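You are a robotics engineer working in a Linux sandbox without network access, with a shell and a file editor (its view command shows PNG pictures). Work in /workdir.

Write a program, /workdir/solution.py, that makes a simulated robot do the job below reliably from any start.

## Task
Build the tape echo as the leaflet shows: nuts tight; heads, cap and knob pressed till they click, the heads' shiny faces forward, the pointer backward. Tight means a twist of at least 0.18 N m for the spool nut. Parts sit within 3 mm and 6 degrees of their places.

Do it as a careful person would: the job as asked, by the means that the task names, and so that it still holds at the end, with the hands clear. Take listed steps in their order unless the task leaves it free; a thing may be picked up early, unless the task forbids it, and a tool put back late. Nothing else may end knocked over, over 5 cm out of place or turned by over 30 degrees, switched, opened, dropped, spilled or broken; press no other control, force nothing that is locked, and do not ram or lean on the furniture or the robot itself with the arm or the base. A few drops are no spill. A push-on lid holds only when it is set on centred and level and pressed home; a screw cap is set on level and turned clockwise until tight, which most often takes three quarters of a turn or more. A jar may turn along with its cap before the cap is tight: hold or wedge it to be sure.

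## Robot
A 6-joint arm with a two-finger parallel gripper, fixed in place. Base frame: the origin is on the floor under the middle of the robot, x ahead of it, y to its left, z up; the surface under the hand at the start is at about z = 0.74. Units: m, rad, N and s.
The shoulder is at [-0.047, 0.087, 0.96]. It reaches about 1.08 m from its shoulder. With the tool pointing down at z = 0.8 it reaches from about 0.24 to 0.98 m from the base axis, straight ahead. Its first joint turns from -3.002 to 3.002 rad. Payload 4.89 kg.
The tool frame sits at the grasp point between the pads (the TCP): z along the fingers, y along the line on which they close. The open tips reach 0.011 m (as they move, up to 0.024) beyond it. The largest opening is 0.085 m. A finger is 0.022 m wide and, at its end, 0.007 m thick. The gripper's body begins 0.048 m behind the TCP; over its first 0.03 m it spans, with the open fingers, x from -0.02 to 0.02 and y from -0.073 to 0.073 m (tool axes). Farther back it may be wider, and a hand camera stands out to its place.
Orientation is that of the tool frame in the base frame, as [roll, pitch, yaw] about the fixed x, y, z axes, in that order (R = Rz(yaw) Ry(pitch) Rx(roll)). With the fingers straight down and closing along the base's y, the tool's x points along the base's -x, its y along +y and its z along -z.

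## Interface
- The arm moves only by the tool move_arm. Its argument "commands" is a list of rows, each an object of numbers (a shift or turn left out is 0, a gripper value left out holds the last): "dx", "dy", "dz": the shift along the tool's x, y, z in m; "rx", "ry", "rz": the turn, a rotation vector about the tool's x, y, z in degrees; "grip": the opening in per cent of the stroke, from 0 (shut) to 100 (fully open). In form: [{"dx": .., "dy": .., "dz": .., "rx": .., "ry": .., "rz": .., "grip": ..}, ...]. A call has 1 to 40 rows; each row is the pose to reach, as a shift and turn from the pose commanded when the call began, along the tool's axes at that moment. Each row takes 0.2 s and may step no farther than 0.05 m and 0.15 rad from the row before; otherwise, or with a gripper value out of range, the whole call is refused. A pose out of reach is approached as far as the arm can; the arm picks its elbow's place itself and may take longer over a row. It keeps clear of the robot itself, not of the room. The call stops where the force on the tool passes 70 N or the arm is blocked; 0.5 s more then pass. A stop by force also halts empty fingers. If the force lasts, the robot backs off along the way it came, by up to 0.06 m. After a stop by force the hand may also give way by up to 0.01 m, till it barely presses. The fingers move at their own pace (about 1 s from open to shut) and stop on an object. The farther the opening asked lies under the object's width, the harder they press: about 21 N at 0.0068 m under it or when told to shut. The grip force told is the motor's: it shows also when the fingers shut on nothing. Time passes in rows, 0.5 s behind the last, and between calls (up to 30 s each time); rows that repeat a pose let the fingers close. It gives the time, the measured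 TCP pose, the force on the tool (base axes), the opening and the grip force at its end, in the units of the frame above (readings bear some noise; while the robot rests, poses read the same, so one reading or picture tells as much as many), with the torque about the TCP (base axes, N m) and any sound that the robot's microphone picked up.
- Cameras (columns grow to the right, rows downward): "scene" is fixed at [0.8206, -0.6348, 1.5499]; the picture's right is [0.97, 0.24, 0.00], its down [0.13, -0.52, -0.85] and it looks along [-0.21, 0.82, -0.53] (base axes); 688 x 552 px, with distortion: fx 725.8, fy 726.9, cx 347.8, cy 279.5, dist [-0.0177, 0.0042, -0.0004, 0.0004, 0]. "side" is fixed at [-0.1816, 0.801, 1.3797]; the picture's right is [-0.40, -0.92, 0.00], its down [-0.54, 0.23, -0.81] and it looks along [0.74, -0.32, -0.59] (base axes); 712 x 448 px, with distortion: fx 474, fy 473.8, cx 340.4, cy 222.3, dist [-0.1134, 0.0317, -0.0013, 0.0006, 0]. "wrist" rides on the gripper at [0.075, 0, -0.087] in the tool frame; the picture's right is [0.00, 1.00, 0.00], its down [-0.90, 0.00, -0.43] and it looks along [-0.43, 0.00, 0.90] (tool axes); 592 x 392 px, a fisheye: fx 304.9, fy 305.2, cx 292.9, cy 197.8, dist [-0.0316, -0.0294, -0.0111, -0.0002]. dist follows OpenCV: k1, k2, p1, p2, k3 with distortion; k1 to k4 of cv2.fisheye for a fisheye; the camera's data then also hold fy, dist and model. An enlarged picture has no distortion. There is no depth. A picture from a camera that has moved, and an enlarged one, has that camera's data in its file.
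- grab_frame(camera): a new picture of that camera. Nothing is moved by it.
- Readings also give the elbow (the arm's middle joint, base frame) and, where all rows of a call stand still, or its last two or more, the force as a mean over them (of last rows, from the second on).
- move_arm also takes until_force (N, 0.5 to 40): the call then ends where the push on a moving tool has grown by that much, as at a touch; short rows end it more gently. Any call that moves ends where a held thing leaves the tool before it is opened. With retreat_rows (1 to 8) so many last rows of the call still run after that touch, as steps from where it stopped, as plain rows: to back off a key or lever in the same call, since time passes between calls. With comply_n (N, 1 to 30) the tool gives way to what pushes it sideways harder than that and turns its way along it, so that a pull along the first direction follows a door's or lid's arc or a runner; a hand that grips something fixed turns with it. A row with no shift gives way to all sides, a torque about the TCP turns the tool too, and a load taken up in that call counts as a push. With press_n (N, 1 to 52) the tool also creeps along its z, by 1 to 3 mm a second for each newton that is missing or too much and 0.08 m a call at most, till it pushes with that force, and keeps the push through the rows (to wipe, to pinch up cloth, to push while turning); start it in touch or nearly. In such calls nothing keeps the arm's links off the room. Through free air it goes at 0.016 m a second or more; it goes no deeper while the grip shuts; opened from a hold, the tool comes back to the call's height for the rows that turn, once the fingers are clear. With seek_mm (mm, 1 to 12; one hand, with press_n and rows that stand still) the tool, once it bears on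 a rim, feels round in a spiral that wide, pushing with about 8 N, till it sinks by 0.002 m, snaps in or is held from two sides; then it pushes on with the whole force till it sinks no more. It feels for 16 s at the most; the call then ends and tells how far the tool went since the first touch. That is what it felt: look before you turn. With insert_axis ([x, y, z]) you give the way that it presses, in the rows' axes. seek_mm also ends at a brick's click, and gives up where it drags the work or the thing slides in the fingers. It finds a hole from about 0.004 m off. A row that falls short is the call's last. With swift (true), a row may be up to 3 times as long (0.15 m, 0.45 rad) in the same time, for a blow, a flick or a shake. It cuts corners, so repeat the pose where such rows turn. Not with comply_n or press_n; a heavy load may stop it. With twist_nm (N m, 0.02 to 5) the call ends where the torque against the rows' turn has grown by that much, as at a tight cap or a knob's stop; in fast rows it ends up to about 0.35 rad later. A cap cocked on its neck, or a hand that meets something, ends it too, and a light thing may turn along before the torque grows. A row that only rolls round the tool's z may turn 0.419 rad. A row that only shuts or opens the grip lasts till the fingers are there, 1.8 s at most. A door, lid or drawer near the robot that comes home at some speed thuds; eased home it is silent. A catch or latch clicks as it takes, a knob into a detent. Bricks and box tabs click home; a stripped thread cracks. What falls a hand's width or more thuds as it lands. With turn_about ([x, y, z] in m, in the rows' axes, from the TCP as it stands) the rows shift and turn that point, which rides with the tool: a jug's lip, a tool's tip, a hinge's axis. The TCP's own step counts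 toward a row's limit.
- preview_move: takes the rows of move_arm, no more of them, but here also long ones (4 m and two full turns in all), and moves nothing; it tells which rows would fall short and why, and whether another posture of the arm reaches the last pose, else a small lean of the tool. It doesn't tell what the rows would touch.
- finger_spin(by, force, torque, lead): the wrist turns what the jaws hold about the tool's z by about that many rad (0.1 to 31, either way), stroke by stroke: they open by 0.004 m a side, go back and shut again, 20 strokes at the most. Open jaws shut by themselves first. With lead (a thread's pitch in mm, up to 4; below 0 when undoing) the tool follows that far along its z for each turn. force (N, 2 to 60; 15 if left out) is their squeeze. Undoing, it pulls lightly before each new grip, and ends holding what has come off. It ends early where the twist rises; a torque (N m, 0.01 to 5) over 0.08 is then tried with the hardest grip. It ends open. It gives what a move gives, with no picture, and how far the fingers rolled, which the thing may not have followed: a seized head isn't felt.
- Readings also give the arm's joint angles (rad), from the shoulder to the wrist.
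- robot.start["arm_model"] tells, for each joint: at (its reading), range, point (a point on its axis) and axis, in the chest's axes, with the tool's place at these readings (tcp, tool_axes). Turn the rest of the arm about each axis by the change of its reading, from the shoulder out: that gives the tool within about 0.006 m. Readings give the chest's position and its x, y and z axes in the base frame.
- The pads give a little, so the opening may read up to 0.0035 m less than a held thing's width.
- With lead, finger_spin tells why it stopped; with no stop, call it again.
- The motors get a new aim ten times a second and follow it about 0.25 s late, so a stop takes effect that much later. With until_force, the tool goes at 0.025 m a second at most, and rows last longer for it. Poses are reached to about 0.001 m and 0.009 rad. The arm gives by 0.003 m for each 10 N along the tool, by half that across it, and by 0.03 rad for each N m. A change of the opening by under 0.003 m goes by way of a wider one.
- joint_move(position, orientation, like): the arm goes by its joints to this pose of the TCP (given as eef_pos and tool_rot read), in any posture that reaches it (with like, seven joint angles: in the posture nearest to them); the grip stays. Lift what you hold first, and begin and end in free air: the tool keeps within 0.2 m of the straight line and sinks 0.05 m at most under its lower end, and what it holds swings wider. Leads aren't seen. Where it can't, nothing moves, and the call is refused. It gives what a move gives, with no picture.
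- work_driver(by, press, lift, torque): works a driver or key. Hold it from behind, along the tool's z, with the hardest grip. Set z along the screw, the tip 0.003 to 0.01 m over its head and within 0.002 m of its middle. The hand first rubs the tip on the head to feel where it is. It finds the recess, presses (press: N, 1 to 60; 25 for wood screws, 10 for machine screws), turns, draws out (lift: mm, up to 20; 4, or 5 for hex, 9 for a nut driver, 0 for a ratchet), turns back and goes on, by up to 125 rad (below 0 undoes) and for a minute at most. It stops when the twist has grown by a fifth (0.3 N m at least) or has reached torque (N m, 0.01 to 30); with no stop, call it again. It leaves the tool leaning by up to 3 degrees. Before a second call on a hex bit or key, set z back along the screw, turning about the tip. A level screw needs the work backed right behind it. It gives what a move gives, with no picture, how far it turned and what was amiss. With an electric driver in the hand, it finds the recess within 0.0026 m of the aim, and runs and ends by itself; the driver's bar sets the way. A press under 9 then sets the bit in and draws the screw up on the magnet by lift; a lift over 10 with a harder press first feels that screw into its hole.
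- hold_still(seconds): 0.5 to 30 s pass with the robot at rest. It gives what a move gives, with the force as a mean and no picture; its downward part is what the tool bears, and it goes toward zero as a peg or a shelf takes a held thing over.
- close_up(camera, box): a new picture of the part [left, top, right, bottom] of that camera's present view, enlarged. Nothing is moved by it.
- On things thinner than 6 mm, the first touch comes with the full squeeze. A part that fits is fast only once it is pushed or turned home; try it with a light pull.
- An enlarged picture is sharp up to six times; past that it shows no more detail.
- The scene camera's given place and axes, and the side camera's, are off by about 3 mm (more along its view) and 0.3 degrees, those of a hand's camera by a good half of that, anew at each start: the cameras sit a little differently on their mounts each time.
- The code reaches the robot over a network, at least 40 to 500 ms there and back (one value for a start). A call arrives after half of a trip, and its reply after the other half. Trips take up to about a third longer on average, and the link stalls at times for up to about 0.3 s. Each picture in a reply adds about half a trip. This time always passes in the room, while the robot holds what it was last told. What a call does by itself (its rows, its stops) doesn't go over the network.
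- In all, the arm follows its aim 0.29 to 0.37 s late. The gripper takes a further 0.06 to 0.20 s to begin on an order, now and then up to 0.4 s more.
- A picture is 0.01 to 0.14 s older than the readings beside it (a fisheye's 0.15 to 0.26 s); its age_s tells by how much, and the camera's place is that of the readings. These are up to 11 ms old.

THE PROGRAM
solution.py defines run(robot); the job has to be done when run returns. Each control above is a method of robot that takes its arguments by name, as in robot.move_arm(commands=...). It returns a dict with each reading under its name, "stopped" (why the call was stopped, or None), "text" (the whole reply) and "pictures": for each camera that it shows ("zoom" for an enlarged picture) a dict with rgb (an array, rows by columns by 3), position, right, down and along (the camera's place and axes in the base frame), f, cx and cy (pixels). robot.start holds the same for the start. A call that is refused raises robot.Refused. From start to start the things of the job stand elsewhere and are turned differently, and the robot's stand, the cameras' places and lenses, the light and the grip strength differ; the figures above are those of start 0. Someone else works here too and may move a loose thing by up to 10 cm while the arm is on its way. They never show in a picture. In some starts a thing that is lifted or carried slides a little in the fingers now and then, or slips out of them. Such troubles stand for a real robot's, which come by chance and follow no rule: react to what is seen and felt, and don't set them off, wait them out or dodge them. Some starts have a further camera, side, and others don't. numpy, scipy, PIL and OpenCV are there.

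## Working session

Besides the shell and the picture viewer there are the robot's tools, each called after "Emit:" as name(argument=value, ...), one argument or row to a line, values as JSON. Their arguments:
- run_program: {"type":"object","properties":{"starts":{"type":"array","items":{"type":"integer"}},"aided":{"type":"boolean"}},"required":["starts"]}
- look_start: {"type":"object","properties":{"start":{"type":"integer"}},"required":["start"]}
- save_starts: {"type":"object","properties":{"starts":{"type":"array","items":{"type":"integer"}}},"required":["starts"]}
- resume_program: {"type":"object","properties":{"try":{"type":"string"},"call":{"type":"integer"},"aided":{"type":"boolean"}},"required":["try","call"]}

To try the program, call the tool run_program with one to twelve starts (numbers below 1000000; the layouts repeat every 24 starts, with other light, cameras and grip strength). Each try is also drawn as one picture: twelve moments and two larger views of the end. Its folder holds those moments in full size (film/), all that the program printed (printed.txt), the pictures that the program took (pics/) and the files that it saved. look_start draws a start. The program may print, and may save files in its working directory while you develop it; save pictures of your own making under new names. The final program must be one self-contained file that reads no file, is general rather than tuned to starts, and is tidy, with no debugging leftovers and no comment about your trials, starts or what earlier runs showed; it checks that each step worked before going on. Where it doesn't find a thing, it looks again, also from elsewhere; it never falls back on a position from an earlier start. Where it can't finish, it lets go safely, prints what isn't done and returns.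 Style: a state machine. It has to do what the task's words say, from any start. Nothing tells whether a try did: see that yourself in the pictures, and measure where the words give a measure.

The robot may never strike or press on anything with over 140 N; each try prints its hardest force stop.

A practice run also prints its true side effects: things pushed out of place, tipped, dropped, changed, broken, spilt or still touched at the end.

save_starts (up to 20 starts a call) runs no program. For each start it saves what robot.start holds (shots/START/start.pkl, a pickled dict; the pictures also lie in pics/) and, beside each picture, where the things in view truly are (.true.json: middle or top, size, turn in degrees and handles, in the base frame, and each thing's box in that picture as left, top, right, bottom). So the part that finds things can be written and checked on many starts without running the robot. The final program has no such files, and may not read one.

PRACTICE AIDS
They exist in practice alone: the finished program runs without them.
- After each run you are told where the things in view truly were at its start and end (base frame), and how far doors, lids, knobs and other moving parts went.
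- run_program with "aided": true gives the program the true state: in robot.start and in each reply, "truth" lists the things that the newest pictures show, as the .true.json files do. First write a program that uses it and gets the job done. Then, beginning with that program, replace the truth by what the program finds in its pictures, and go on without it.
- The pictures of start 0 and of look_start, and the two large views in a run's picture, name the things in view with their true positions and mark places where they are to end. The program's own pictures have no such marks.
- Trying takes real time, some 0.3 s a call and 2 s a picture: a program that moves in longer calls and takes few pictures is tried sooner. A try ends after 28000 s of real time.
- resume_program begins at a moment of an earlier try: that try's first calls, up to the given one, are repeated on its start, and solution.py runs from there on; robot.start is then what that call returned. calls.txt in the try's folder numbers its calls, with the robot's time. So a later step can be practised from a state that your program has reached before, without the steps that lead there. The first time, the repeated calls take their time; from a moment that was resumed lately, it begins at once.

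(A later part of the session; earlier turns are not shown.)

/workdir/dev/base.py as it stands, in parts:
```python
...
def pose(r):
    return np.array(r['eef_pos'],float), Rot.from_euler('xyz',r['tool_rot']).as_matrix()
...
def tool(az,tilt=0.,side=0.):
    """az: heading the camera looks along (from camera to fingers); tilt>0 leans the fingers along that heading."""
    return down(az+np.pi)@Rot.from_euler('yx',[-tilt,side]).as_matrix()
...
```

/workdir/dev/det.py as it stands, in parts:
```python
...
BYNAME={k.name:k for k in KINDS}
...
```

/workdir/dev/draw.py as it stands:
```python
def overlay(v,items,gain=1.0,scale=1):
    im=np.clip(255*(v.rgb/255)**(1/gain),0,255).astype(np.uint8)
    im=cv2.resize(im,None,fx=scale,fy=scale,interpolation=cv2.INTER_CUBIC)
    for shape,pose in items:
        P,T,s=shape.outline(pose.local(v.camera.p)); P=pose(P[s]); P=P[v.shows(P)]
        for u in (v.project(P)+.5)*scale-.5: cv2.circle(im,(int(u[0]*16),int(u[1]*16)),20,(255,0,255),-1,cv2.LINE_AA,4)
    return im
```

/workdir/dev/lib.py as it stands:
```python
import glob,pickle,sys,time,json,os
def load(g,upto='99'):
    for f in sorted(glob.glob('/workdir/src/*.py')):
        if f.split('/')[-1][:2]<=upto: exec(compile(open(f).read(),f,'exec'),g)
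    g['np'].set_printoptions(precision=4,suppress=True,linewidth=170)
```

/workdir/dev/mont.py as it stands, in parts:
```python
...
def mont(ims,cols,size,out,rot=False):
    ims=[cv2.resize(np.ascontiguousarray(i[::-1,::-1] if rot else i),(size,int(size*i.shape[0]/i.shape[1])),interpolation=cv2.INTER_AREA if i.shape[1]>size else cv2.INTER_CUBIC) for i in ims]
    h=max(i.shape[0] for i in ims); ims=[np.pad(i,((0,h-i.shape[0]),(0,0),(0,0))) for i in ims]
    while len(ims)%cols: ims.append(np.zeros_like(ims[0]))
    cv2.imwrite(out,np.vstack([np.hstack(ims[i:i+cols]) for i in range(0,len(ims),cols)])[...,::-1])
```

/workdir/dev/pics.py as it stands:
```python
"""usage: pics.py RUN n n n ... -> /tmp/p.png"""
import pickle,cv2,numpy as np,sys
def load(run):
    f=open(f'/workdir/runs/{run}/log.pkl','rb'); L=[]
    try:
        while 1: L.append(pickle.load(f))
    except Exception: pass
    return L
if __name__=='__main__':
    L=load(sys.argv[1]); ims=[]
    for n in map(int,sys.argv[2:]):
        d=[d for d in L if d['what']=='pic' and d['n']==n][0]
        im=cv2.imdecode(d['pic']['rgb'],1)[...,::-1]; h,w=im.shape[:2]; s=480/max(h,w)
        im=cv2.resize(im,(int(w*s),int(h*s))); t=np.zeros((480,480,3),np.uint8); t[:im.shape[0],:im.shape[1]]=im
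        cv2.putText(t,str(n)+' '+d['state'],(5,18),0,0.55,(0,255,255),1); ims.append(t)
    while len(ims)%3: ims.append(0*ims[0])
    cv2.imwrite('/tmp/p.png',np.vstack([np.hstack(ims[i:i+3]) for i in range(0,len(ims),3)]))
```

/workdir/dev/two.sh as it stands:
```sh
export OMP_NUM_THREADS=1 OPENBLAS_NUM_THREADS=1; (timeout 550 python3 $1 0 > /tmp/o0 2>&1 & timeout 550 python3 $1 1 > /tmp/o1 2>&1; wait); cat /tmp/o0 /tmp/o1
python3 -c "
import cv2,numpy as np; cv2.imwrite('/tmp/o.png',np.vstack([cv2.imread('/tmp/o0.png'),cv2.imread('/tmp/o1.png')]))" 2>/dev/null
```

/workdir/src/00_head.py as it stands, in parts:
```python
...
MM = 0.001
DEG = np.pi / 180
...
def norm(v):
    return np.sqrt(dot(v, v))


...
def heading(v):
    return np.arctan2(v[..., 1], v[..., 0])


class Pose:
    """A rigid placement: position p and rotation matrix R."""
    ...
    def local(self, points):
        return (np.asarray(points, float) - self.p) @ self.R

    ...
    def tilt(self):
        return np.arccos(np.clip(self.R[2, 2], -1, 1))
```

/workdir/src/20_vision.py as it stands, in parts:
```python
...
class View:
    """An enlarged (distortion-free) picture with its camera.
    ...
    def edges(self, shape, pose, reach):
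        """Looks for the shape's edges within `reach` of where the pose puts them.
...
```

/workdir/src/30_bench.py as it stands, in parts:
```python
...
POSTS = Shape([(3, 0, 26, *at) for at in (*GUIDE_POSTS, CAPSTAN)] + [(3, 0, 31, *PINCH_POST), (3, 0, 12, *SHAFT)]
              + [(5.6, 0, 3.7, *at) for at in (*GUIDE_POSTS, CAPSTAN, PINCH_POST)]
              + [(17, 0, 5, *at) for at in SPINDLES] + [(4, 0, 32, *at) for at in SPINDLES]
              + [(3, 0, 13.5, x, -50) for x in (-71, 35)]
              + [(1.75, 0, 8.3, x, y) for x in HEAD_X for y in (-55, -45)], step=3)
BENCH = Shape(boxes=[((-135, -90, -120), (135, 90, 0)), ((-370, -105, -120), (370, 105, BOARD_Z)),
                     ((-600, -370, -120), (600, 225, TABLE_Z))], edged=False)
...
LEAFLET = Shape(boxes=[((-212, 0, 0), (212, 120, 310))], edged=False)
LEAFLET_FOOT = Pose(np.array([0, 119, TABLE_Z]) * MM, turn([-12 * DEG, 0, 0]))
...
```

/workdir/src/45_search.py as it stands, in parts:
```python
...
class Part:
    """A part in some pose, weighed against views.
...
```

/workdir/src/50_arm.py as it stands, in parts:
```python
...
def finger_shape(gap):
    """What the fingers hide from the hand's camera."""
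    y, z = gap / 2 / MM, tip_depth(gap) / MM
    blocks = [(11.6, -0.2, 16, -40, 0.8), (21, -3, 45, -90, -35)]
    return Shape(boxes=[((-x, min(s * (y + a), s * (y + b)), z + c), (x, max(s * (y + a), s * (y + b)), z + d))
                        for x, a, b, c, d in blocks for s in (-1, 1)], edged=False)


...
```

```bash
cd /workdir; cat > dev/replay.py <<'E'
# views from the log.pkl of hooks.py runs
exec(open('/workdir/dev/det.py').read())
from pics import load as load_log
def view_of(d):
    pic=dict(d['pic'],rgb=cv2.imdecode(d['pic']['rgb'],1)); v=View(pic,Pose(*d['mount']),d['white']); deck=Pose(*d['deck'])
    v.screens=[(BENCH,deck),(POSTS,deck),(LEAFLET,deck@LEAFLET_FOOT),(finger_shape(d['gap']),Pose(*d['tool']))]+[(BYNAME[n].shape,Pose(*p)) for n,p in d['fitted']]
    v.d=d; v.deck=deck
    return v
E
cat > /tmp/iso.py <<'E'
exec(open('/workdir/dev/replay.py').read())
def iso(shape,pose,v,slack):
    _,n,miss,trust=v.edges(shape,pose,1.5*slack); w=trust*np.exp(-.5*(miss/slack)**2)
    if len(w)<8: return np.nan,np.nan
    u=np.abs(np.cos(heading(n@v.camera.R)[:,None]-np.arange(8)*np.pi/8))**6
    sh=(w@u+1*w.mean())/(u.sum(0)+1)
    return w.mean(),sh.min()/w.mean()
out=collections.defaultdict(list)
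for run in sorted(glob.glob('/workdir/runs/017*')+glob.glob('/workdir/runs/019*'))[int(sys.argv[1])::2]:
    L=load_log(run.split('/')[-1]); P={d['n']:d for d in L if d['what']=='pic'}
    for f in L:
        if f['what']=='fit' and f['score']>.3 and not P[f['n']]['state'].startswith('SURVEY'):
            v=view_of(P[f['n']]); k=BYNAME[f['kind']]; pose=Pose(*f['pose']); m=pose(k.shape.middle)
            T=[t for t in v.d['truth'] if t['name']==k.name]
            true=any(norm(m-t['centre'])<.004 and abs(min(t['tilt'],180-t['tilt'])-min(pose.tilt()/DEG,180-pose.tilt()/DEG))<8 for t in T)
            s,r=iso(k.shape,pose,v,.2*MM+.0015*norm(v.camera.p-pose.p))
            out[k.name,true].append(r)
            if not true and f['tag']=='found' or true and r<.5: print(run[-9:],f['n'],f['tag'],k.name,true,'%.2f share %.2f ratio %.2f'%(f['score'],s,r),(v.deck.local(m)/MM).round(),round(pose.tilt()/DEG))
for k,r in sorted(out.items()): print(k,len(r),np.nanpercentile(r,[0,10,50,90]).round(2))
E
sh dev/two.sh /tmp/iso.py
```

```text
17_start0 38 found pinch roller False 0.45 share 0.48 ratio 0.24 [-232.  113.  -46.] 90
17_start2 21 found roller cap False 0.58 share 0.65 ratio 0.85 [-207.  107.  -41.] 90
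17_start2 23 in_hand erase head True 0.42 share 0.56 ratio 0.28 [-48. -50.  55.] 0
17_start2 31 found roller cap False 0.35 share 0.47 ratio 0.20 [-135.  116.  -51.] 35
17_start2 36 recognise head cover True 0.42 share 0.56 ratio 0.42 [-317.  119.  -39.] 14
17_start2 37 found spool nut False 0.38 share 0.46 ratio 0.90 [-356.  112.  -49.] 90
17_start2 49 found capstan sleeve False 0.36 share 0.38 ratio 0.51 [496. 216. -54.] 90
17_start2 69 found pinch roller False 0.39 share 0.67 ratio 0.34 [370.  67. -35.] 90
17_start2 69 found spool nut False 0.35 share 0.40 ratio 0.38 [375.  92. -49.] 90
17_start2 69 found roller cap False 0.34 share 0.39 ratio 0.34 [377. -13. -53.] 90
17_start2 104 found speed knob False 0.53 share 0.56 ratio 0.15 [378. -42. -48.] 90
9_start14 26 found spool nut False 0.39 share 0.48 ratio 0.47 [-329.  139.  -49.] 90
9_start14 31 found spool nut False 0.49 share 0.59 ratio 0.77 [209. -81. -44.] 0
9_start14 37 found spool nut False 0.45 share 0.48 ratio 0.92 [392. -16. -56.] 0
19_start7 21 found spool nut False 0.37 share 0.43 ratio 0.47 [-265.  158.  -49.] 90
19_start7 21 found spool nut False 0.36 share 0.43 ratio 0.16 [-375.    5.  -49.] 90
19_start7 26 found spool nut False 0.54 share 0.57 ratio 0.92 [ 179. -143.  -56.] 0
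19_start7 26 found spool nut False 0.41 share 0.43 ratio 0.51 [286. -63. -44.] 0
19_start7 31 found spool nut False 0.40 share 0.42 ratio 0.22 [ 206. -144.  -49.] 90
19_start7 38 found spool nut False 0.33 share 0.36 ratio 0.98 [ 294. -135.  -49.] 90
19_start7 40 found spool nut False 0.50 share 0.53 ratio 0.42 [-240.  144.  -49.] 90
('capstan sleeve', False) 1 [0.51 0.51 0.51 0.51]
('capstan sleeve', True) 14 [0.78 0.81 0.93 0.96]
('empty spool', True) 17 [0.72 0.85 0.96 0.98]
('erase head', True) 16 [0.28 0.86 0.95 0.99]
('full spool', True) 20 [0.63 0.82 0.96 0.99]
('guide roller', False) 2 [0.72 0.73 0.76 0.78]
('guide roller', True) 21 [0.84 0.91 0.95 0.97]
('head cover', False) 4 [0.49 0.51 0.59 0.8 ]
('head cover', True) 12 [0.42 0.54 0.7  0.92]
('pinch roller', False) 2 [0.24 0.25 0.29 0.33]
('pinch roller', True) 8 [0.87 0.9  0.95 0.98]
('play head', False) 1 [0.91 0.91 0.91 0.91]
('play head', True) 10 [0.84 0.86 0.95 0.97]
('record head', False) 1 [0.8 0.8 0.8 0.8]
('record head', True) 9 [0.85 0.89 0.97 0.98]
('roller cap', False) 3 [0.2  0.23 0.34 0.75]
('roller cap', True) 10 [0.86 0.87 0.91 0.95]
('speed knob', False) 3 [0.15 0.29 0.85 0.91]
('speed knob', True) 14 [0.79 0.87 0.9  0.95]
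('spool nut', False) 19 [0.16 0.35 0.77 0.92]
('spool nut', True) 37 [0.85 0.89 0.96 0.98]
7_start17 21 found roller cap False 0.44 share 0.48 ratio 0.11 [-304.  137.  -53.] 90
7_start17 36 found pinch roller False 0.54 share 0.71 ratio 0.12 [-383.    7.  -46.] 90
7_start17 41 found guide roller False 0.50 share 0.63 ratio 0.36 [-383.   31.  -49.] 39
7_start17 41 found roller cap False 0.45 share 0.49 ratio 0.67 [-379.  -43.  -53.] 90
7_start17 41 found capstan sleeve False 0.43 share 0.55 ratio 0.72 [-364. -105.  -42.] 90
7_start17 46 found speed knob False 0.36 share 0.37 ratio 0.88 [-222.  176.  -48.] 90
7_start17 106 found spool nut False 0.36 share 0.37 ratio 0.09 [-278.  115.  -53.] 32
17_start9 21 found pinch roller False 0.35 share 0.46 ratio 0.38 [-156.   46.  -35.] 90
17_start9 21 found capstan sleeve False 0.47 share 0.54 ratio 0.22 [-229.  215.  -54.] 90
17_start9 31 found capstan sleeve False 0.34 share 0.35 ratio 0.71 [-441.  215.  -54.] 90
17_start9 36 found spool nut False 0.36 share 0.36 ratio 0.30 [374. -73. -49.] 90
17_start9 53 in_hand record head True 0.45 share 0.57 ratio 0.33 [-17. -50.  55.] 0
17_start9 54 in_hand record head True 0.46 share 0.60 ratio 0.49 [-18. -50.  11.] 0
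17_start9 74 found roller cap False 0.40 share 0.45 ratio 0.24 [-208. -291.  -53.] 90
17_start9 92 found capstan sleeve False 0.36 share 0.38 ratio 0.51 [502. 216. -54.] 90
19_start6 21 found spool nut False 0.41 share 0.44 ratio 0.33 [-333.  120.  -49.] 90
19_start6 27 found spool nut False 0.41 share 0.45 ratio 0.43 [ 264. -119.  -52.] 39
19_start6 27 found spool nut False 0.35 share 0.50 ratio 0.83 [  14. -125.  -56.] 0
19_start6 32 found spool nut False 0.42 share 0.47 ratio 0.62 [321. 124. -56.] 0
19_start8 21 found spool nut False 0.57 share 0.61 ratio 0.28 [-220.  133.  -49.] 90
19_start8 27 found spool nut False 0.35 share 0.37 ratio 0.48 [-305.  159.  -49.] 90
19_start8 31 found spool nut False 0.51 share 0.55 ratio 0.90 [-218.  205.  -49.] 90
19_start8 32 found spool nut False 0.55 share 0.58 ratio 0.82 [-218.  205.  -49.] 90
19_start8 40 found spool nut False 0.39 share 0.42 ratio 0.80 [ 109. -138.  -49.] 90
19_start8 47 found spool nut False 0.34 share 0.39 ratio 0.49 [-223.  137.  -49.] 90
19_start8 50 found spool nut False 0.39 share 0.44 ratio 0.92 [203.  83. -44.] 0
19_start8 54 found spool nut False 0.43 share 0.45 ratio 0.71 [211.  85. -44.] 0
('capstan sleeve', False) 4 [0.22 0.3  0.61 0.72]
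('capstan sleeve', True) 8 [0.74 0.8  0.93 0.97]
('empty spool', True) 16 [0.59 0.71 0.96 0.99]
('erase head', False) 6 [0.73 0.79 0.91 0.98]
('erase head', True) 13 [0.84 0.86 0.95 0.97]
('full spool', True) 18 [0.57 0.62 0.97 0.98]
('guide roller', False) 3 [0.36 0.45 0.81 0.85]
('guide roller', True) 29 [0.72 0.89 0.96 0.98]
('head cover', False) 3 [0.65 0.7  0.89 0.89]
('head cover', True) 8 [0.57 0.57 0.6  0.91]
('pinch roller', False) 3 [0.12 0.17 0.38 0.75]
('pinch roller', True) 11 [0.56 0.64 0.85 0.96]
('play head', False) 5 [0.88 0.89 0.92 0.94]
('play head', True) 9 [0.54 0.78 0.94 0.97]
('record head', False) 3 [0.94 0.94 0.94 0.95]
('record head', True) 15 [0.33 0.54 0.94 0.98]
('roller cap', False) 3 [0.11 0.13 0.24 0.59]
('roller cap', True) 10 [0.8  0.83 0.91 0.94]
('speed knob', False) 2 [0.8  0.81 0.84 0.88]
('speed knob', True) 9 [0.84 0.85 0.92 0.96]
('spool nut', False) 21 [0.09 0.12 0.49 0.83]
('spool nut', True) 46 [0.64 0.87 0.96 0.98]
```

```bash
cd /workdir; awk '/^INSPECT erase/{p=1} /^INSPECT head cover/{p=0} p' runs/017_start17/log.txt | sed -e 's/move_ comma=/m/' -e 's/the force on the tool changed.*/force/' -e 's/ Tz [-0-9.]*//' -e 's/ q6 [-0-9.]*//' -e 's/\[real.*//' | cut -c1-190 | head -230
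```

```text
INSPECT erase head 
    90.1 m13 -> [-337.8, 76.5, 70.9] F [-0.15, 0.31, -0.06] gap 85.3 g 0.0 
    picture 20
   recognise erase head sc 0.79 w 0.588 at [-335.1, 65.6, -39.5] tilt 0.0 yaw -119.7 | err [-0.6, 0.2, -0.2] true tilt 0 yaw -120
   recognise erase head sc 0.59 w 0.450 at [-334.8, 65.4, -39.5] tilt 0.0 yaw 60.3 | err [-0.5, -0.1, -0.2] true tilt 0 yaw -120
    picture 21
   found roller cap sc 0.44 w 0.238 at [-304.4, 136.6, -53.0] tilt 90.0 yaw 175.7 | err [-377.7, 488.9, -10.7] true tilt 0 yaw 40
PICK erase head 
   grasp direct True tool tilt 0 tip [-0.0, 0.0, 4.0] width 22.0 open 34.0 goal [-335.0, 65.5, -22.3]
    99.0 m10 -> [-334.2, 64.6, 28.1] F [-0.14, -0.42, -0.08] gap 33.7 g 0.1 
    picture 22
   fresh erase head sc 0.84 w 0.598 at [-335.3, 65.8, -39.5] tilt 0.0 yaw -120.0 | err [-0.6, 0.5, -0.2] true tilt 0 yaw -120
    100.4 m1 -> [-335.2, 64.9, 27.4] F [0.0, -0.5, -0.8] gap 33.7 g 0.0 
    103.7 m12 until=7 -> [-335.2, 66.8, -22.7] F [-0.5, 0.4, -0.4] gap 33.7 g 0.0 
    105.1 m1 -> [-335.2, 66.7, -22.3] F [0.0, -0.1, 0.3] gap 21.7 g 21.7 
    107.2 m6 -> [-334.7, 65.2, 27.3] F [0.1, -0.4, -0.8] gap 21.7 g 21.9 
CARRY erase head 
    112.4 m21 -> [-48.4, -50.4, 72.3] F [-0.03, -0.04, -0.33] gap 21.7 g 22.6 
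    picture 23
   in_hand erase head sc 0.69 w 0.437 at [-51.0, -50.6, 51.5] tilt 1.3 yaw -0.1 | err [-2.3, 1.4, -4.2] true tilt 1 yaw -0
     change [-3.4, 0.0, 4.0] [0.0, 1.4, 0.0]
CARRY erase head 
    115.6 m4 -> [-44.9, -50.4, 76.4] F [-0.02, 0.24, -0.34] gap 21.7 g 22.1 
    picture 24
   in_hand erase head sc 0.68 w 0.436 at [-47.9, -50.7, 55.7] tilt 0.3 yaw -0.2 | err [-2.2, 2.2, -4.0] true tilt 1 yaw -0
     change [-0.1, 0.0, -0.0] [0.0, 0.0, 0.0]
INSERT erase head 
    120.2 m7 until=7 -> [-45.0, -50.4, 43.4] F [0.1, -0.8, -0.2] gap 21.7 g 22.6 
    122.3 m8 until=8 -> [-44.9, -49.9, 36.4] F [0.6, 0.8, 1.5] gap 21.7 g 22.2 stopped in row 7: force
    124.8 m8 press=10 -> [-44.8, -49.4, 36.3] F [-1.7, -1.03, 9.19] gap 21.7 g 21.4 
    125.8 m1 -> [-44.7, -49.5, 36.3] F [1.3, 0.4, 3.8] gap 21.7 g 21.9 
    127.5 m5 until=8 -> [-44.8, -49.6, 36.4] F [-0.3, 1.2, 1.8] gap 21.7 g 22.3 stopped in row 5: force
    130.0 m8 press=10 -> [-45.2, -49.9, 36.3] F [1.17, -1.22, 8.8] gap 21.7 g 22.5 
    131.0 m1 -> [-45.2, -49.7, 36.3] F [0.2, 0.0, 3.8] gap 21.7 g 22.1 
    132.9 m5 until=8 -> [-45.1, -49.5, 36.4] F [0.7, 0.2, 1.0] gap 21.7 g 22.0 stopped in row 5: force
    135.3 m8 press=10 -> [-45.1, -49.7, 36.3] F [-0.19, -0.09, 8.62] gap 21.7 g 22.8 
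    136.4 m1 -> [-45.1, -49.8, 36.3] F [1.0, 1.0, 3.5] gap 21.7 g 22.1 
    137.7 m2 -> [-45.2, -50.0, 36.3] F [0.76, 0.32, 3.85] gap 21.7 g 21.7 
    picture 25
   in_hand erase head sc 0.58 w 0.368 at [-48.2, -50.1, 15.6] tilt 0.4 yaw -0.1 | err [-2.0, 1.8, -4.1] true tilt 1 yaw -0
     change [0.0, 0.0, -0.0] [0.0, 0.1, 0.0]
    141.0 m2 -> [-45.2, -50.5, 49.2] F [0.0, -0.4, -0.4] gap 21.7 g 21.9 
CARRY erase head 
    142.7 m4 -> [-45.8, -51.5, 72.8] F [-0.32, 0.0, 0.0] gap 21.7 g 22.1 
    picture 26
   in_hand erase head sc 0.70 w 0.443 at [-48.7, -51.7, 52.1] tilt 0.4 yaw -0.1 | err [-2.5, 2.0, -4.6] true tilt 1 yaw -0
     change [0.2, 0.0, -0.0] [0.0, 0.0, 0.0]
INSERT erase head 
    146.3 m6 until=7 -> [-44.0, -49.9, 44.2] F [0.2, 0.5, -1.2] gap 21.7 g 22.1 
    147.3 m1 -> [-45.6, -49.2, 43.2] F [0.1, -0.4, -0.3] gap 21.7 g 22.3 
    148.4 m1 -> [-44.4, -49.8, 44.5] F [0.2, 0.4, -0.6] gap 21.7 g 21.9 
    149.5 m1 -> [-45.5, -49.2, 43.4] F [0.9, -0.3, 0.0] gap 21.7 g 21.8 
    151.7 m8 until=8 -> [-44.8, -48.9, 36.7] F [0.3, 0.1, 0.6] gap 21.7 g 21.7 stopped in row 8: force
    154.3 m8 press=10 -> [-44.5, -48.9, 35.9] F [-1.92, -0.57, 9.23] gap 21.7 g 22.1 
    155.4 m1 -> [-44.5, -49.0, 36.0] F [1.4, 2.2, 4.7] gap 21.7 g 22.4 
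    156.9 m4 until=8 -> [-44.4, -49.2, 36.1] F [-0.3, -0.6, 0.9] gap 21.7 g 22.0 stopped in row 4: force
    159.3 m8 press=10 -> [-44.5, -49.3, 35.9] F [0.76, 0.43, 8.43] gap 21.7 g 21.9 
    160.4 m1 -> [-44.8, -49.4, 36.0] F [2.8, -0.3, 4.4] gap 21.7 g 22.3 
    161.8 m4 until=8 -> [-44.8, -49.4, 36.1] F [0.7, 0.5, 2.1] gap 21.7 g 22.0 stopped in row 4: force
    164.3 m8 press=10 -> [-44.8, -49.9, 36.3] F [-0.05, 0.08, 8.72] gap 21.7 g 21.7 
    165.3 m1 -> [-44.8, -50.0, 36.4] F [0.7, 0.4, 5.1] gap 21.7 g 21.1 
    166.6 m2 -> [-44.8, -50.1, 36.4] F [1.06, 0.61, 4.4] gap 21.7 g 22.5 
    picture 27
   in_hand erase head sc 0.60 w 0.385 at [-48.1, -50.3, 15.7] tilt 0.1 yaw -0.1 | err [-2.1, 1.5, -4.0] true tilt 2 yaw -0
     change [-0.3, -0.0, -0.0] [-0.0, 0.1, 0.0]
    170.1 m2 -> [-44.5, -49.4, 49.8] F [-1.2, 0.2, 0.0] gap 21.7 g 22.6 
CARRY erase head 
SET_DOWN erase head 
    173.9 m13 -> [-206.4, -39.2, 3.5] F [0.13, 0.17, -0.46] gap 21.7 g 22.5 
    picture 28
   in_hand erase head sc 0.81 w 0.515 at [-209.4, -40.5, -17.2] tilt 0.3 yaw 17.9 | err [-2.4, 1.3, -4.9] true tilt 2 yaw 18
     change [0.1, -0.0, -0.0] [-0.0, 0.1, -0.0]
    179.4 m14 until=5 -> [-207.1, -39.0, -22.3] F [0.0, -0.5, 0.4] gap 21.7 g 22.1 stopped in row 14: force
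    180.9 m1 -> [-207.0, -39.0, -22.3] F [-0.16, -0.07, 0.01] gap 34.4 g 0.2 
    183.0 m6 -> [-205.9, -38.6, 27.6] F [0.1, -0.8, 0.1] gap 34.4 g 0.0 
INSPECT erase head 
    187.7 m15 -> [-212.7, -29.6, 66.5] F [0.01, -0.11, 0.29] gap 85.3 g 0.0 
    picture 29
   recognise erase head sc 0.63 w 0.459 at [-208.6, -39.5, -39.5] tilt 0.0 yaw 17.8 | err [-1.1, 0.5, -0.2] true tilt 0 yaw 18
   recognise erase head sc 0.50 w 0.347 at [-208.7, -39.2, -39.5] tilt 0.0 yaw -162.2 | err [-1.0, 0.8, -0.2] true tilt 0 yaw 18
    picture 30
PICK erase head 
   grasp direct True tool tilt 0 tip [-0.0, 0.0, 4.0] width 22.0 open 34.0 goal [-208.6, -39.4, -22.3]
    195.5 m16 -> [-209.0, -38.6, 28.3] F [-0.25, -0.29, -0.16] gap 34.3 g 0.1 
    picture 31
   fresh erase head sc 0.85 w 0.612 at [-208.7, -39.3, -39.5] tilt 0.0 yaw 18.1 | err [-1.1, 0.7, -0.2] true tilt 0 yaw 18
    199.2 m12 until=7 -> [-208.9, -38.8, -22.7] F [0.1, -0.2, 0.3] gap 34.3 g 0.2 
    200.7 m1 -> [-208.9, -38.9, -22.7] F [-0.21, -0.12, 0.1] gap 22.1 g 22.5 
    202.7 m6 -> [-208.9, -39.2, 27.5] F [0.3, 0.6, -0.2] gap 22.1 g 22.7 
CARRY erase head 
    205.6 m10 -> [-46.9, -49.3, 72.7] F [0.06, -0.6, -0.12] gap 22.1 g 21.8 
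    picture 32
   in_hand erase head sc 0.77 w 0.503 at [-46.8, -49.4, 55.9] tilt 0.1 yaw 0.0 | err [-0.6, 0.3, -0.8] true tilt 0 yaw -0
     change [-0.1, -0.0, -0.0] [-0.0, -0.0, -0.0]
INSERT erase head 
    210.0 m7 until=7 -> [-48.0, -49.9, 39.8] F [-0.7, -0.4, -0.8] gap 22.1 g 22.3 
    212.6 m8 until=8 -> [-48.1, -49.6, 27.5] F [0.3, -0.1, -0.9] gap 22.1 g 21.8 heard: snap | stopped in row 8: force
    213.8 m1 -> [-48.1, -49.6, 27.5] F [0.24, 0.01, -0.29] gap 30.3 g 0.1 
    217.5 m9 -> [-48.4, -50.1, 77.6] F [-0.06, -0.13, -0.07] gap 84.9 g 0.1 
CHECK erase head 
    picture 33
   on_post erase head sc 0.72 w 0.509 at [-48.0, -50.0, 9.9] tilt 0.2 yaw -1.1 | err [-0.8, 0.7, -1.8] true tilt 0 yaw -0
CHOOSE erase head 
INSPECT record head 
    222.6 m17 -> [-393.6, -57.1, 56.6] F [-0.19, 0.27, 0.18] gap 84.9 g 0.1 
    picture 34
   recognise record head sc 0.73 w 0.494 at [-390.4, -68.7, -53.0] tilt 90.0 yaw -163.3 | err [-0.6, 0.1, -0.7] true tilt 90 yaw -111
   recognise record head sc 0.69 w 0.456 at [-390.5, -70.6, -50.9] tilt 90.0 yaw -88.8 | err [-1.9, -1.2, 1.5] true tilt 90 yaw -111
    228.5 m19 -> [-380.1, -58.4, 56.2] F [-0.09, -0.4, 0.04] gap 84.9 g 0.1 
    picture 35
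   recognise record head sc 0.71 w 0.483 at [-390.8, -68.6, -53.1] tilt 90.0 yaw -73.0 | err [-0.8, 0.5, -0.8] true tilt 90 yaw -111
   recognise record head sc 0.52 w 0.362 at [-390.3, -68.9, -53.1] tilt 90.0 yaw -1.5 | err [-0.6, -0.1, -0.8] true tilt 90 yaw -111
    picture 36
   found pinch roller sc 0.54 w 0.328 at [-383.0, 6.5, -46.5] tilt 90.0 yaw 108.4 | err [-578.2, 391.2, 6.8] true tilt 0 yaw -67
PICK record head 
   grasp direct False tool tilt 25 tip [-0.3, -0.0, 21.4] width 22.0 open 34.0 goal [-411.8, -69.2, -31.3]
    245.1 m34 -> [-432.7, -69.5, 14.2] F [0.08, -0.04, -0.03] gap 34.3 g 0.1 
    picture 37
   fresh record head sc 0.86 w 0.570 at [-391.4, -68.1, -53.1] tilt 90.0 yaw -49.4 | err [-0.8, 1.3, -0.8] true tilt 90 yaw -111
    248.7 m12 until=7 -> [-412.7, -69.3, -31.3] F [-0.3, -0.7, -0.4] gap 34.3 g 0.0 
    250.8 m1 -> [-412.7, -69.3, -31.2] F [0.01, 0.06, 0.03] gap 22.0 g 24.2 
    252.9 m6 -> [-412.1, -69.6, 19.1] F [0.1, 0.1, 0.0] gap 22.0 g 24.3 
SET_DOWN record head 
    258.4 m22 -> [-402.6, -112.1, -1.1] F [0.27, -0.1, -0.54] gap 22.0 g 24.0 
    picture 38
   in_hand record head sc 0.83 w 0.535 at [-420.5, -120.3, -31.4] tilt 11.2 yaw -155.0 | err [-2.2, 0.8, -4.1] true tilt 10 yaw -155
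     change [-3.5, 0.0, 4.7] [0.0, -1.3, 0.0]
SET_DOWN record head 
    262.3 m4 -> [-400.5, -110.9, 5.0] F [-0.2, 0.1, -0.27] gap 22.0 g 24.4 
    picture 39
   in_hand record head sc 0.83 w 0.539 at [-419.1, -119.4, -24.7] tilt 10.0 yaw -155.1 | err [-2.6, 1.5, -4.4] true tilt 9 yaw -155
     change [0.2, 0.0, 0.0] [0.0, -0.0, 0.0]
    268.3 m15 until=5 -> [-401.8, -112.7, -23.6] F [0.4, 0.3, 0.1] gap 22.0 g 24.0 
    269.7 m1 -> [-401.7, -112.6, -23.6] F [0.06, -0.02, -0.27] gap 34.3 g 0.1 
    271.8 m6 -> [-363.4, -94.3, 5.4] F [-0.8, 0.1, 0.3] gap 34.3 g 0.1 
INSPECT record head 
    277.1 m18 -> [-425.8, -112.3, 57.1] F [-0.13, -0.16, 0.18] gap 85.2 g 0.0 
    picture 40
   recognise record head sc 0.78 w 0.539 at [-416.9, -119.2, -51.5] tilt 0.0 yaw -154.8 | err [-1.0, 1.0, -0.2] true tilt 0 yaw -155
   recognise record head sc 0.56 w 0.366 at [-418.1, -119.1, -53.1] tilt 90.0 yaw 157.9 | err [-1.7, 2.0, -1.7] true tilt 0 yaw -155
    picture 41
   found guide roller sc 0.50 w 0.295 at [-382.7, 30.7, -48.5] tilt 38.8 yaw 41.3 | err [-443.9, 418.1, -7.2] true tilt 0 yaw -153
   found roller cap sc 0.45 w 0.240 at [-378.9, -43.2, -53.0] tilt 90.0 yaw 2.6 | err [-557.4, 414.1, -10.7] true tilt 0 yaw 40
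   found capstan sleeve sc 0.43 w 0.234 at [-363.8, -105.3, -42.0] tilt 90.0 yaw 174.5 | err [-618.6, 496.4, 10.3] true tilt 0 yaw 85
PICK record head 
   grasp direct True tool tilt 0 tip [-0.0, 0.0, 4.0] width 22.0 open 34.0 goal [-416.8, -119.3, -34.3]
    288.9 m15 -> [-416.1, -120.2, 15.5] F [-0.14, -0.01, 0.15] gap 33.6 g 0.0 
    picture 42
   fresh record head sc 0.80 w 0.574 at [-416.1, -119.1, -51.5] tilt 0.0 yaw -154.9 | err [-0.3, 0.6, -0.2] true tilt 0 yaw -155
    292.5 m12 until=7 -> [-415.9, -119.0, -34.6] F [0.3, 0.3, -0.9] gap 33.6 g 0.1 
    294.0 m1 -> [-415.9, -119.0, -34.8] F [-0.11, 0.01, 0.22] gap 22.0 g 21.5 
    296.1 m6 -> [-415.2, -118.6, 16.1] F [-0.4, -0.7, -0.9] gap 22.0 g 21.7 
CARRY record head 
    303.4 m32 -> [-17.5, -50.3, 72.4] F [0.18, -0.06, -0.24] gap 22.0 g 22.3 
    picture 43
   in_hand record head sc 0.58 w 0.362 at [-18.4, -50.5, 55.5] tilt 0.4 yaw -0.1 | err [-1.2, 0.5, -1.2] true tilt 0 yaw -0
     change [1.2, 0.0, 0.0] [0.0, -0.1, -0.0]
INSERT record head 
    307.8 m7 until=7 -> [-16.5, -49.5, 40.3] F [-0.6, 0.1, 0.1] gap 22.0 g 21.5 
    308.9 m1 -> [-17.7, -50.4, 39.7] F [0.1, -0.1, -0.9] gap 22.0 g 22.2 
    309.9 m1 -> [-17.3, -50.3, 39.5] F [0.9, -0.2, 0.0] gap 22.0 g 21.6 
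    312.4 m8 until=8 -> [-17.0, -49.8, 27.5] F [1.3, 1.5, -1.4] gap 22.0 g 21.5 heard: snap | stopped in row 8: force
    313.7 m1 -> [-16.8, -51.3, 27.5] F [0.19, 0.5, -0.28] gap 30.8 g 0.0 
    317.2 m9 -> [-16.6, -50.9, 77.7] F [-0.14, -0.15, -0.09] gap 85.0 g 0.1 
CHECK record head 
    picture 44
   on_post record head sc 0.47 w 0.330 at [-18.0, -50.0, 10.2] tilt 0.2 yaw -1.5 | err [-0.6, 0.5, -1.5] true tilt 0 yaw -0
CHOOSE record head 
INSPECT play head 
    322.2 m17 -> [-257.1, 63.1, 70.4] F [0.12, 0.14, 0.0] gap 85.0 g 0.0 
    picture 45
   recognise play head sc 0.78 w 0.570 at [-253.8, 51.8, -39.5] tilt 0.0 yaw 98.4 | err [-0.8, 0.1, -0.2] true tilt 0 yaw 99
   recognise play head sc 0.59 w 0.408 at [-253.4, 51.3, -39.5] tilt 180.0 yaw -83.8 | err [-0.9, -0.6, -0.2] true tilt 0 yaw 99
    picture 46
   found speed knob sc 0.36 w 0.229 at [-222.3, 175.9, -48.0] tilt 90.0 yaw 173.4 | err [-122.8, 594.8, 4.3] true tilt 0 yaw -111
PICK play head 
   grasp direct True tool tilt 0 tip [0.0, -0.0, 4.0] width 22.0 open 34.0 goal [-254.0, 51.8, -22.3]
    328.9 m7 -> [-253.9, 50.2, 28.8] F [-0.2, -0.04, -0.23] gap 34.4 g 0.2 
    picture 47
   fresh play head sc 0.79 w 0.559 at [-253.8, 51.7, -39.5] tilt 0.0 yaw 98.7 | err [-0.8, -0.0, -0.2] true tilt 0 yaw 99
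    330.3 m1 -> [-254.2, 52.7, 27.7] F [0.5, 0.8, -1.0] gap 34.4 g 0.0 
    331.3 m1 -> [-253.7, 51.4, 27.8] F [-0.6, -0.7, -0.7] gap 34.4 g 0.0 
    334.6 m12 until=7 -> [-253.6, 51.2, -23.5] F [0.6, -0.7, -0.7] gap 34.4 g 0.0 
    335.7 m1 -> [-253.7, 51.2, -22.3] F [1.0, 0.8, 0.0] gap 34.4 g 0.1 
    337.4 m1 -> [-253.7, 51.3, -22.1] F [0.1, -0.23, 0.25] gap 22.0 g 22.3 
    339.4 m6 -> [-253.3, 51.9, 28.8] F [-0.5, 0.7, -0.3] gap 22.0 g 22.5 
CARRY play head 
    344.2 m19 -> [9.9, -50.5, 72.7] F [0.15, 0.0, -0.23] gap 22.0 g 22.6 
    picture 48
   in_hand play head sc 0.56 w 0.332 at [12.1, -50.7, 48.8] tilt 2.0 yaw 0.3 | err [1.3, -1.2, -4.9] true tilt 0 yaw -0
     change [-1.7, 0.0, 6.7] [0.0, 2.1, -0.0]
CARRY play head 
    348.2 m4 -> [8.8, -50.2, 79.7] F [0.07, -0.07, 0.06] gap 22.0 g 22.1 
    picture 49
   in_hand play head sc 0.71 w 0.449 at [12.0, -50.3, 55.9] tilt 0.2 yaw -0.2 | err [1.5, -1.9, -4.8] true tilt 2 yaw -0
     change [-0.2, 0.0, -0.0] [0.0, 0.0, -0.0]
INSERT play head 
    352.7 m7 until=7 -> [8.9, -49.9, 47.3] F [0.6, -0.1, 0.1] gap 22.0 g 22.7 
    355.0 m8 until=8 -> [8.9, -50.0, 39.1] F [0.2, -0.2, 0.5] gap 22.0 g 23.0 stopped in row 8: force
    357.5 m8 press=10 -> [8.9, -49.8, 39.0] F [-1.73, -0.64, 8.79] gap 22.0 g 22.4 
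    358.5 m1 -> [9.1, -50.2, 39.1] F [1.4, 2.5, 4.1] gap 22.0 g 22.4 
    360.0 m4 until=8 -> [9.2, -50.2, 39.1] F [0.0, 0.4, 1.1] gap 22.0 g 22.6 stopped in row 4: force
    362.5 m8 press=10 -> [9.1, -50.2, 39.0] F [-0.65, -0.16, 8.91] gap 22.0 g 22.9 
    363.5 m1 -> [8.6, -50.3, 39.0] F [1.8, -0.9, 4.8] gap 22.0 g 22.8 
    365.0 m4 until=8 -> [8.6, -50.2, 39.1] F [0.5, 0.1, 2.0] gap 22.0 g 22.3 stopped in row 4: force
    367.4 m8 press=10 -> [8.3, -50.2, 39.0] F [-0.34, 0.86, 8.91] gap 22.0 g 22.4 
    368.5 m1 -> [8.2, -50.5, 39.0] F [0.6, 0.8, 4.8] gap 22.0 g 21.9 
    369.7 m2 -> [8.1, -50.7, 39.0] F [1.38, 0.7, 4.52] gap 22.0 g 22.8 
    picture 50
   in_hand play head sc 0.32 w 0.204 at [11.3, -50.8, 15.2] tilt 0.3 yaw -0.1 | err [1.6, -1.7, -4.5] true tilt 3 yaw -0
     change [0.1, 0.0, -0.0] [0.0, 0.1, 0.0]
    373.2 m2 -> [8.3, -50.9, 52.6] F [-0.1, -0.6, 0.2] gap 22.0 g 22.2 
CARRY play head 
    374.9 m4 -> [10.4, -49.7, 79.0] F [-0.15, -0.24, 0.13] gap 22.0 g 22.7 
    picture 51
   in_hand play head sc 0.70 w 0.460 at [13.3, -49.8, 55.2] tilt 0.2 yaw -0.1 | err [0.7, -1.4, -4.5] true tilt 2 yaw -0
     change [0.3, 0.0, 0.0] [0.1, -0.0, 0.0]
INSERT play head 
    379.4 m7 until=7 -> [9.6, -50.4, 44.5] F [-0.2, 0.5, 0.1] gap 22.0 g 22.0 
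    380.4 m1 -> [9.5, -50.0, 47.2] F [0.9, -0.1, 0.1] gap 22.0 g 22.3 
    382.6 m8 until=8 -> [9.3, -50.7, 39.0] F [-0.8, -0.2, 0.8] gap 22.0 g 22.6 stopped in row 8: force
    385.1 m8 press=10 -> [9.3, -50.4, 38.9] F [-2.01, -0.5, 8.96] gap 22.0 g 21.8 
    386.1 m1 -> [9.3, -50.3, 39.0] F [-1.1, -0.9, 4.9] gap 22.0 g 22.4 
    387.8 m4 until=8 -> [9.4, -50.1, 39.0] F [0.6, 0.3, 0.5] gap 22.0 g 22.1 stopped in row 4: force
    390.2 m8 press=10 -> [9.5, -50.0, 39.0] F [-1.42, -0.56, 8.93] gap 22.0 g 22.8 
    391.2 m1 -> [9.4, -50.1, 39.1] F [1.7, 1.3, 4.9] gap 22.0 g 22.8 
    392.7 m4 until=8 -> [9.4, -50.1, 39.1] F [-0.1, -0.3, 0.6] gap 22.0 g 22.1 stopped in row 4: force
    395.1 m8 press=10 -> [9.8, -50.5, 39.0] F [-0.83, 1.46, 8.55] gap 22.0 g 22.7 
    396.2 m1 -> [10.8, -50.5, 36.1] F [3.7, 0.6, -0.3] gap 22.0 g 22.6 
    397.5 m2 -> [10.8, -50.5, 36.1] F [3.34, 1.63, -0.38] gap 22.0 g 22.7 
```

```bash
cd /workdir; cat > /tmp/hand.py <<'E'
exec(open('/workdir/dev/replay.py').read())
ims=[]
for run in sorted(glob.glob('/workdir/runs/017*')+glob.glob('/workdir/runs/019*')):
    L=load_log(run.split('/')[-1]); P={d['n']:d for d in L if d['what']=='pic'}; last=None
    for f in L:
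        if f['what']=='fit' and f['tag']=='fresh': last=None
        if f['what']=='fit' and f['tag']=='in_hand':
            v=view_of(P[f['n']]); k=BYNAME[f['kind']]; tool=Pose(*v.d['tool']); hold=last or Pose(*v.d['hold']); first=last is None; last=hold
            m=(tool@hold)(k.shape.middle); t=min([t for t in v.d['truth'] if t['name']==k.name],key=lambda t:norm(m-t['centre']))
            tr=tool.local(t['centre'])-hold(k.shape.middle); ft=tool.local(Pose(*f['pose'])(k.shape.middle))-hold(k.shape.middle)
            if first and (norm(tr)>2.2*MM or norm(ft)>1.5*MM): print(run[-9:],f['n'],k.name.ljust(14),'true-prior',(tr/MM).round(1),'fit-prior',(ft/MM).round(1),'sc %.2f prior sc %.2f'%(f['score'],Part(k,tool@hold,[v]).score),t['tilt'])
            if first and (run[-9:],f['n']) in [('7_start17',23),('7_start17',48),('17_start2',23),('17_start9',53)]:
                ims+=[overlay(v,[],1.5),overlay(v,[(k.shape,tool@hold)],1.5)]
mont(ims,4,450,'/tmp/o.png')
E
python3 /tmp/hand.py; cat dev/draw.py dev/mont.py
```

```text
17_start0 30 empty spool    true-prior [0.4 0.4 1.2] fit-prior [-0.5 -0.   2.3] sc 0.83 prior sc 0.56 0
17_start0 76 head cover     true-prior [1.1 0.2 0.4] fit-prior [-0.6  0.   3.8] sc 0.53 prior sc 0.43 1
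7_start17 23 erase head     true-prior [-0.8 -0.7 -0.2] fit-prior [-3.4  0.   4. ] sc 0.69 prior sc 0.44 1
7_start17 38 record head    true-prior [-1.5  0.   0.4] fit-prior [-3.5  0.   4.7] sc 0.83 prior sc 0.69 10
7_start17 48 play head      true-prior [ 0.1 -0.   1.8] fit-prior [-1.7  0.   6.7] sc 0.56 prior sc 0.10 0
7_start17 58 head cover     true-prior [ 1.8 -0.3 -0.8] fit-prior [0.1 0.  3.4] sc 0.50 prior sc 0.36 0
17_start2 46 guide roller   true-prior [ 0.2 -0.2 -3.2] fit-prior [-2. -0. -0.] sc 0.20 prior sc 0.11 1
17_start2 86 empty spool    true-prior [-0.3 -0.  -2.8] fit-prior [-0.5 -0.  -1.3] sc 0.84 prior sc 0.50 0
def overlay(v,items,gain=1.0,scale=1):
    im=np.clip(255*(v.rgb/255)**(1/gain),0,255).astype(np.uint8)
    im=cv2.resize(im,None,fx=scale,fy=scale,interpolation=cv2.INTER_CUBIC)
    for shape,pose in items:
        P,T,s=shape.outline(pose.local(v.camera.p)); P=pose(P[s]); P=P[v.shows(P)]
        for u in (v.project(P)+.5)*scale-.5: cv2.circle(im,(int(u[0]*16),int(u[1]*16)),20,(255,0,255),-1,cv2.LINE_AA,4)
    return im
import cv2,numpy as np,pickle,sys
def mont(ims,cols,size,out,rot=False):
    ims=[cv2.resize(np.ascontiguousarray(i[::-1,::-1] if rot else i),(size,int(size*i.shape[0]/i.shape[1])),interpolation=cv2.INTER_AREA if i.shape[1]>size else cv2.INTER_CUBIC) for i in ims]
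    h=max(i.shape[0] for i in ims); ims=[np.pad(i,((0,h-i.shape[0]),(0,0),(0,0))) for i in ims]
    while len(ims)%cols: ims.append(np.zeros_like(ims[0]))
    cv2.imwrite(out,np.vstack([np.hstack(ims[i:i+cols]) for i in range(0,len(ims),cols)])[...,::-1])
```

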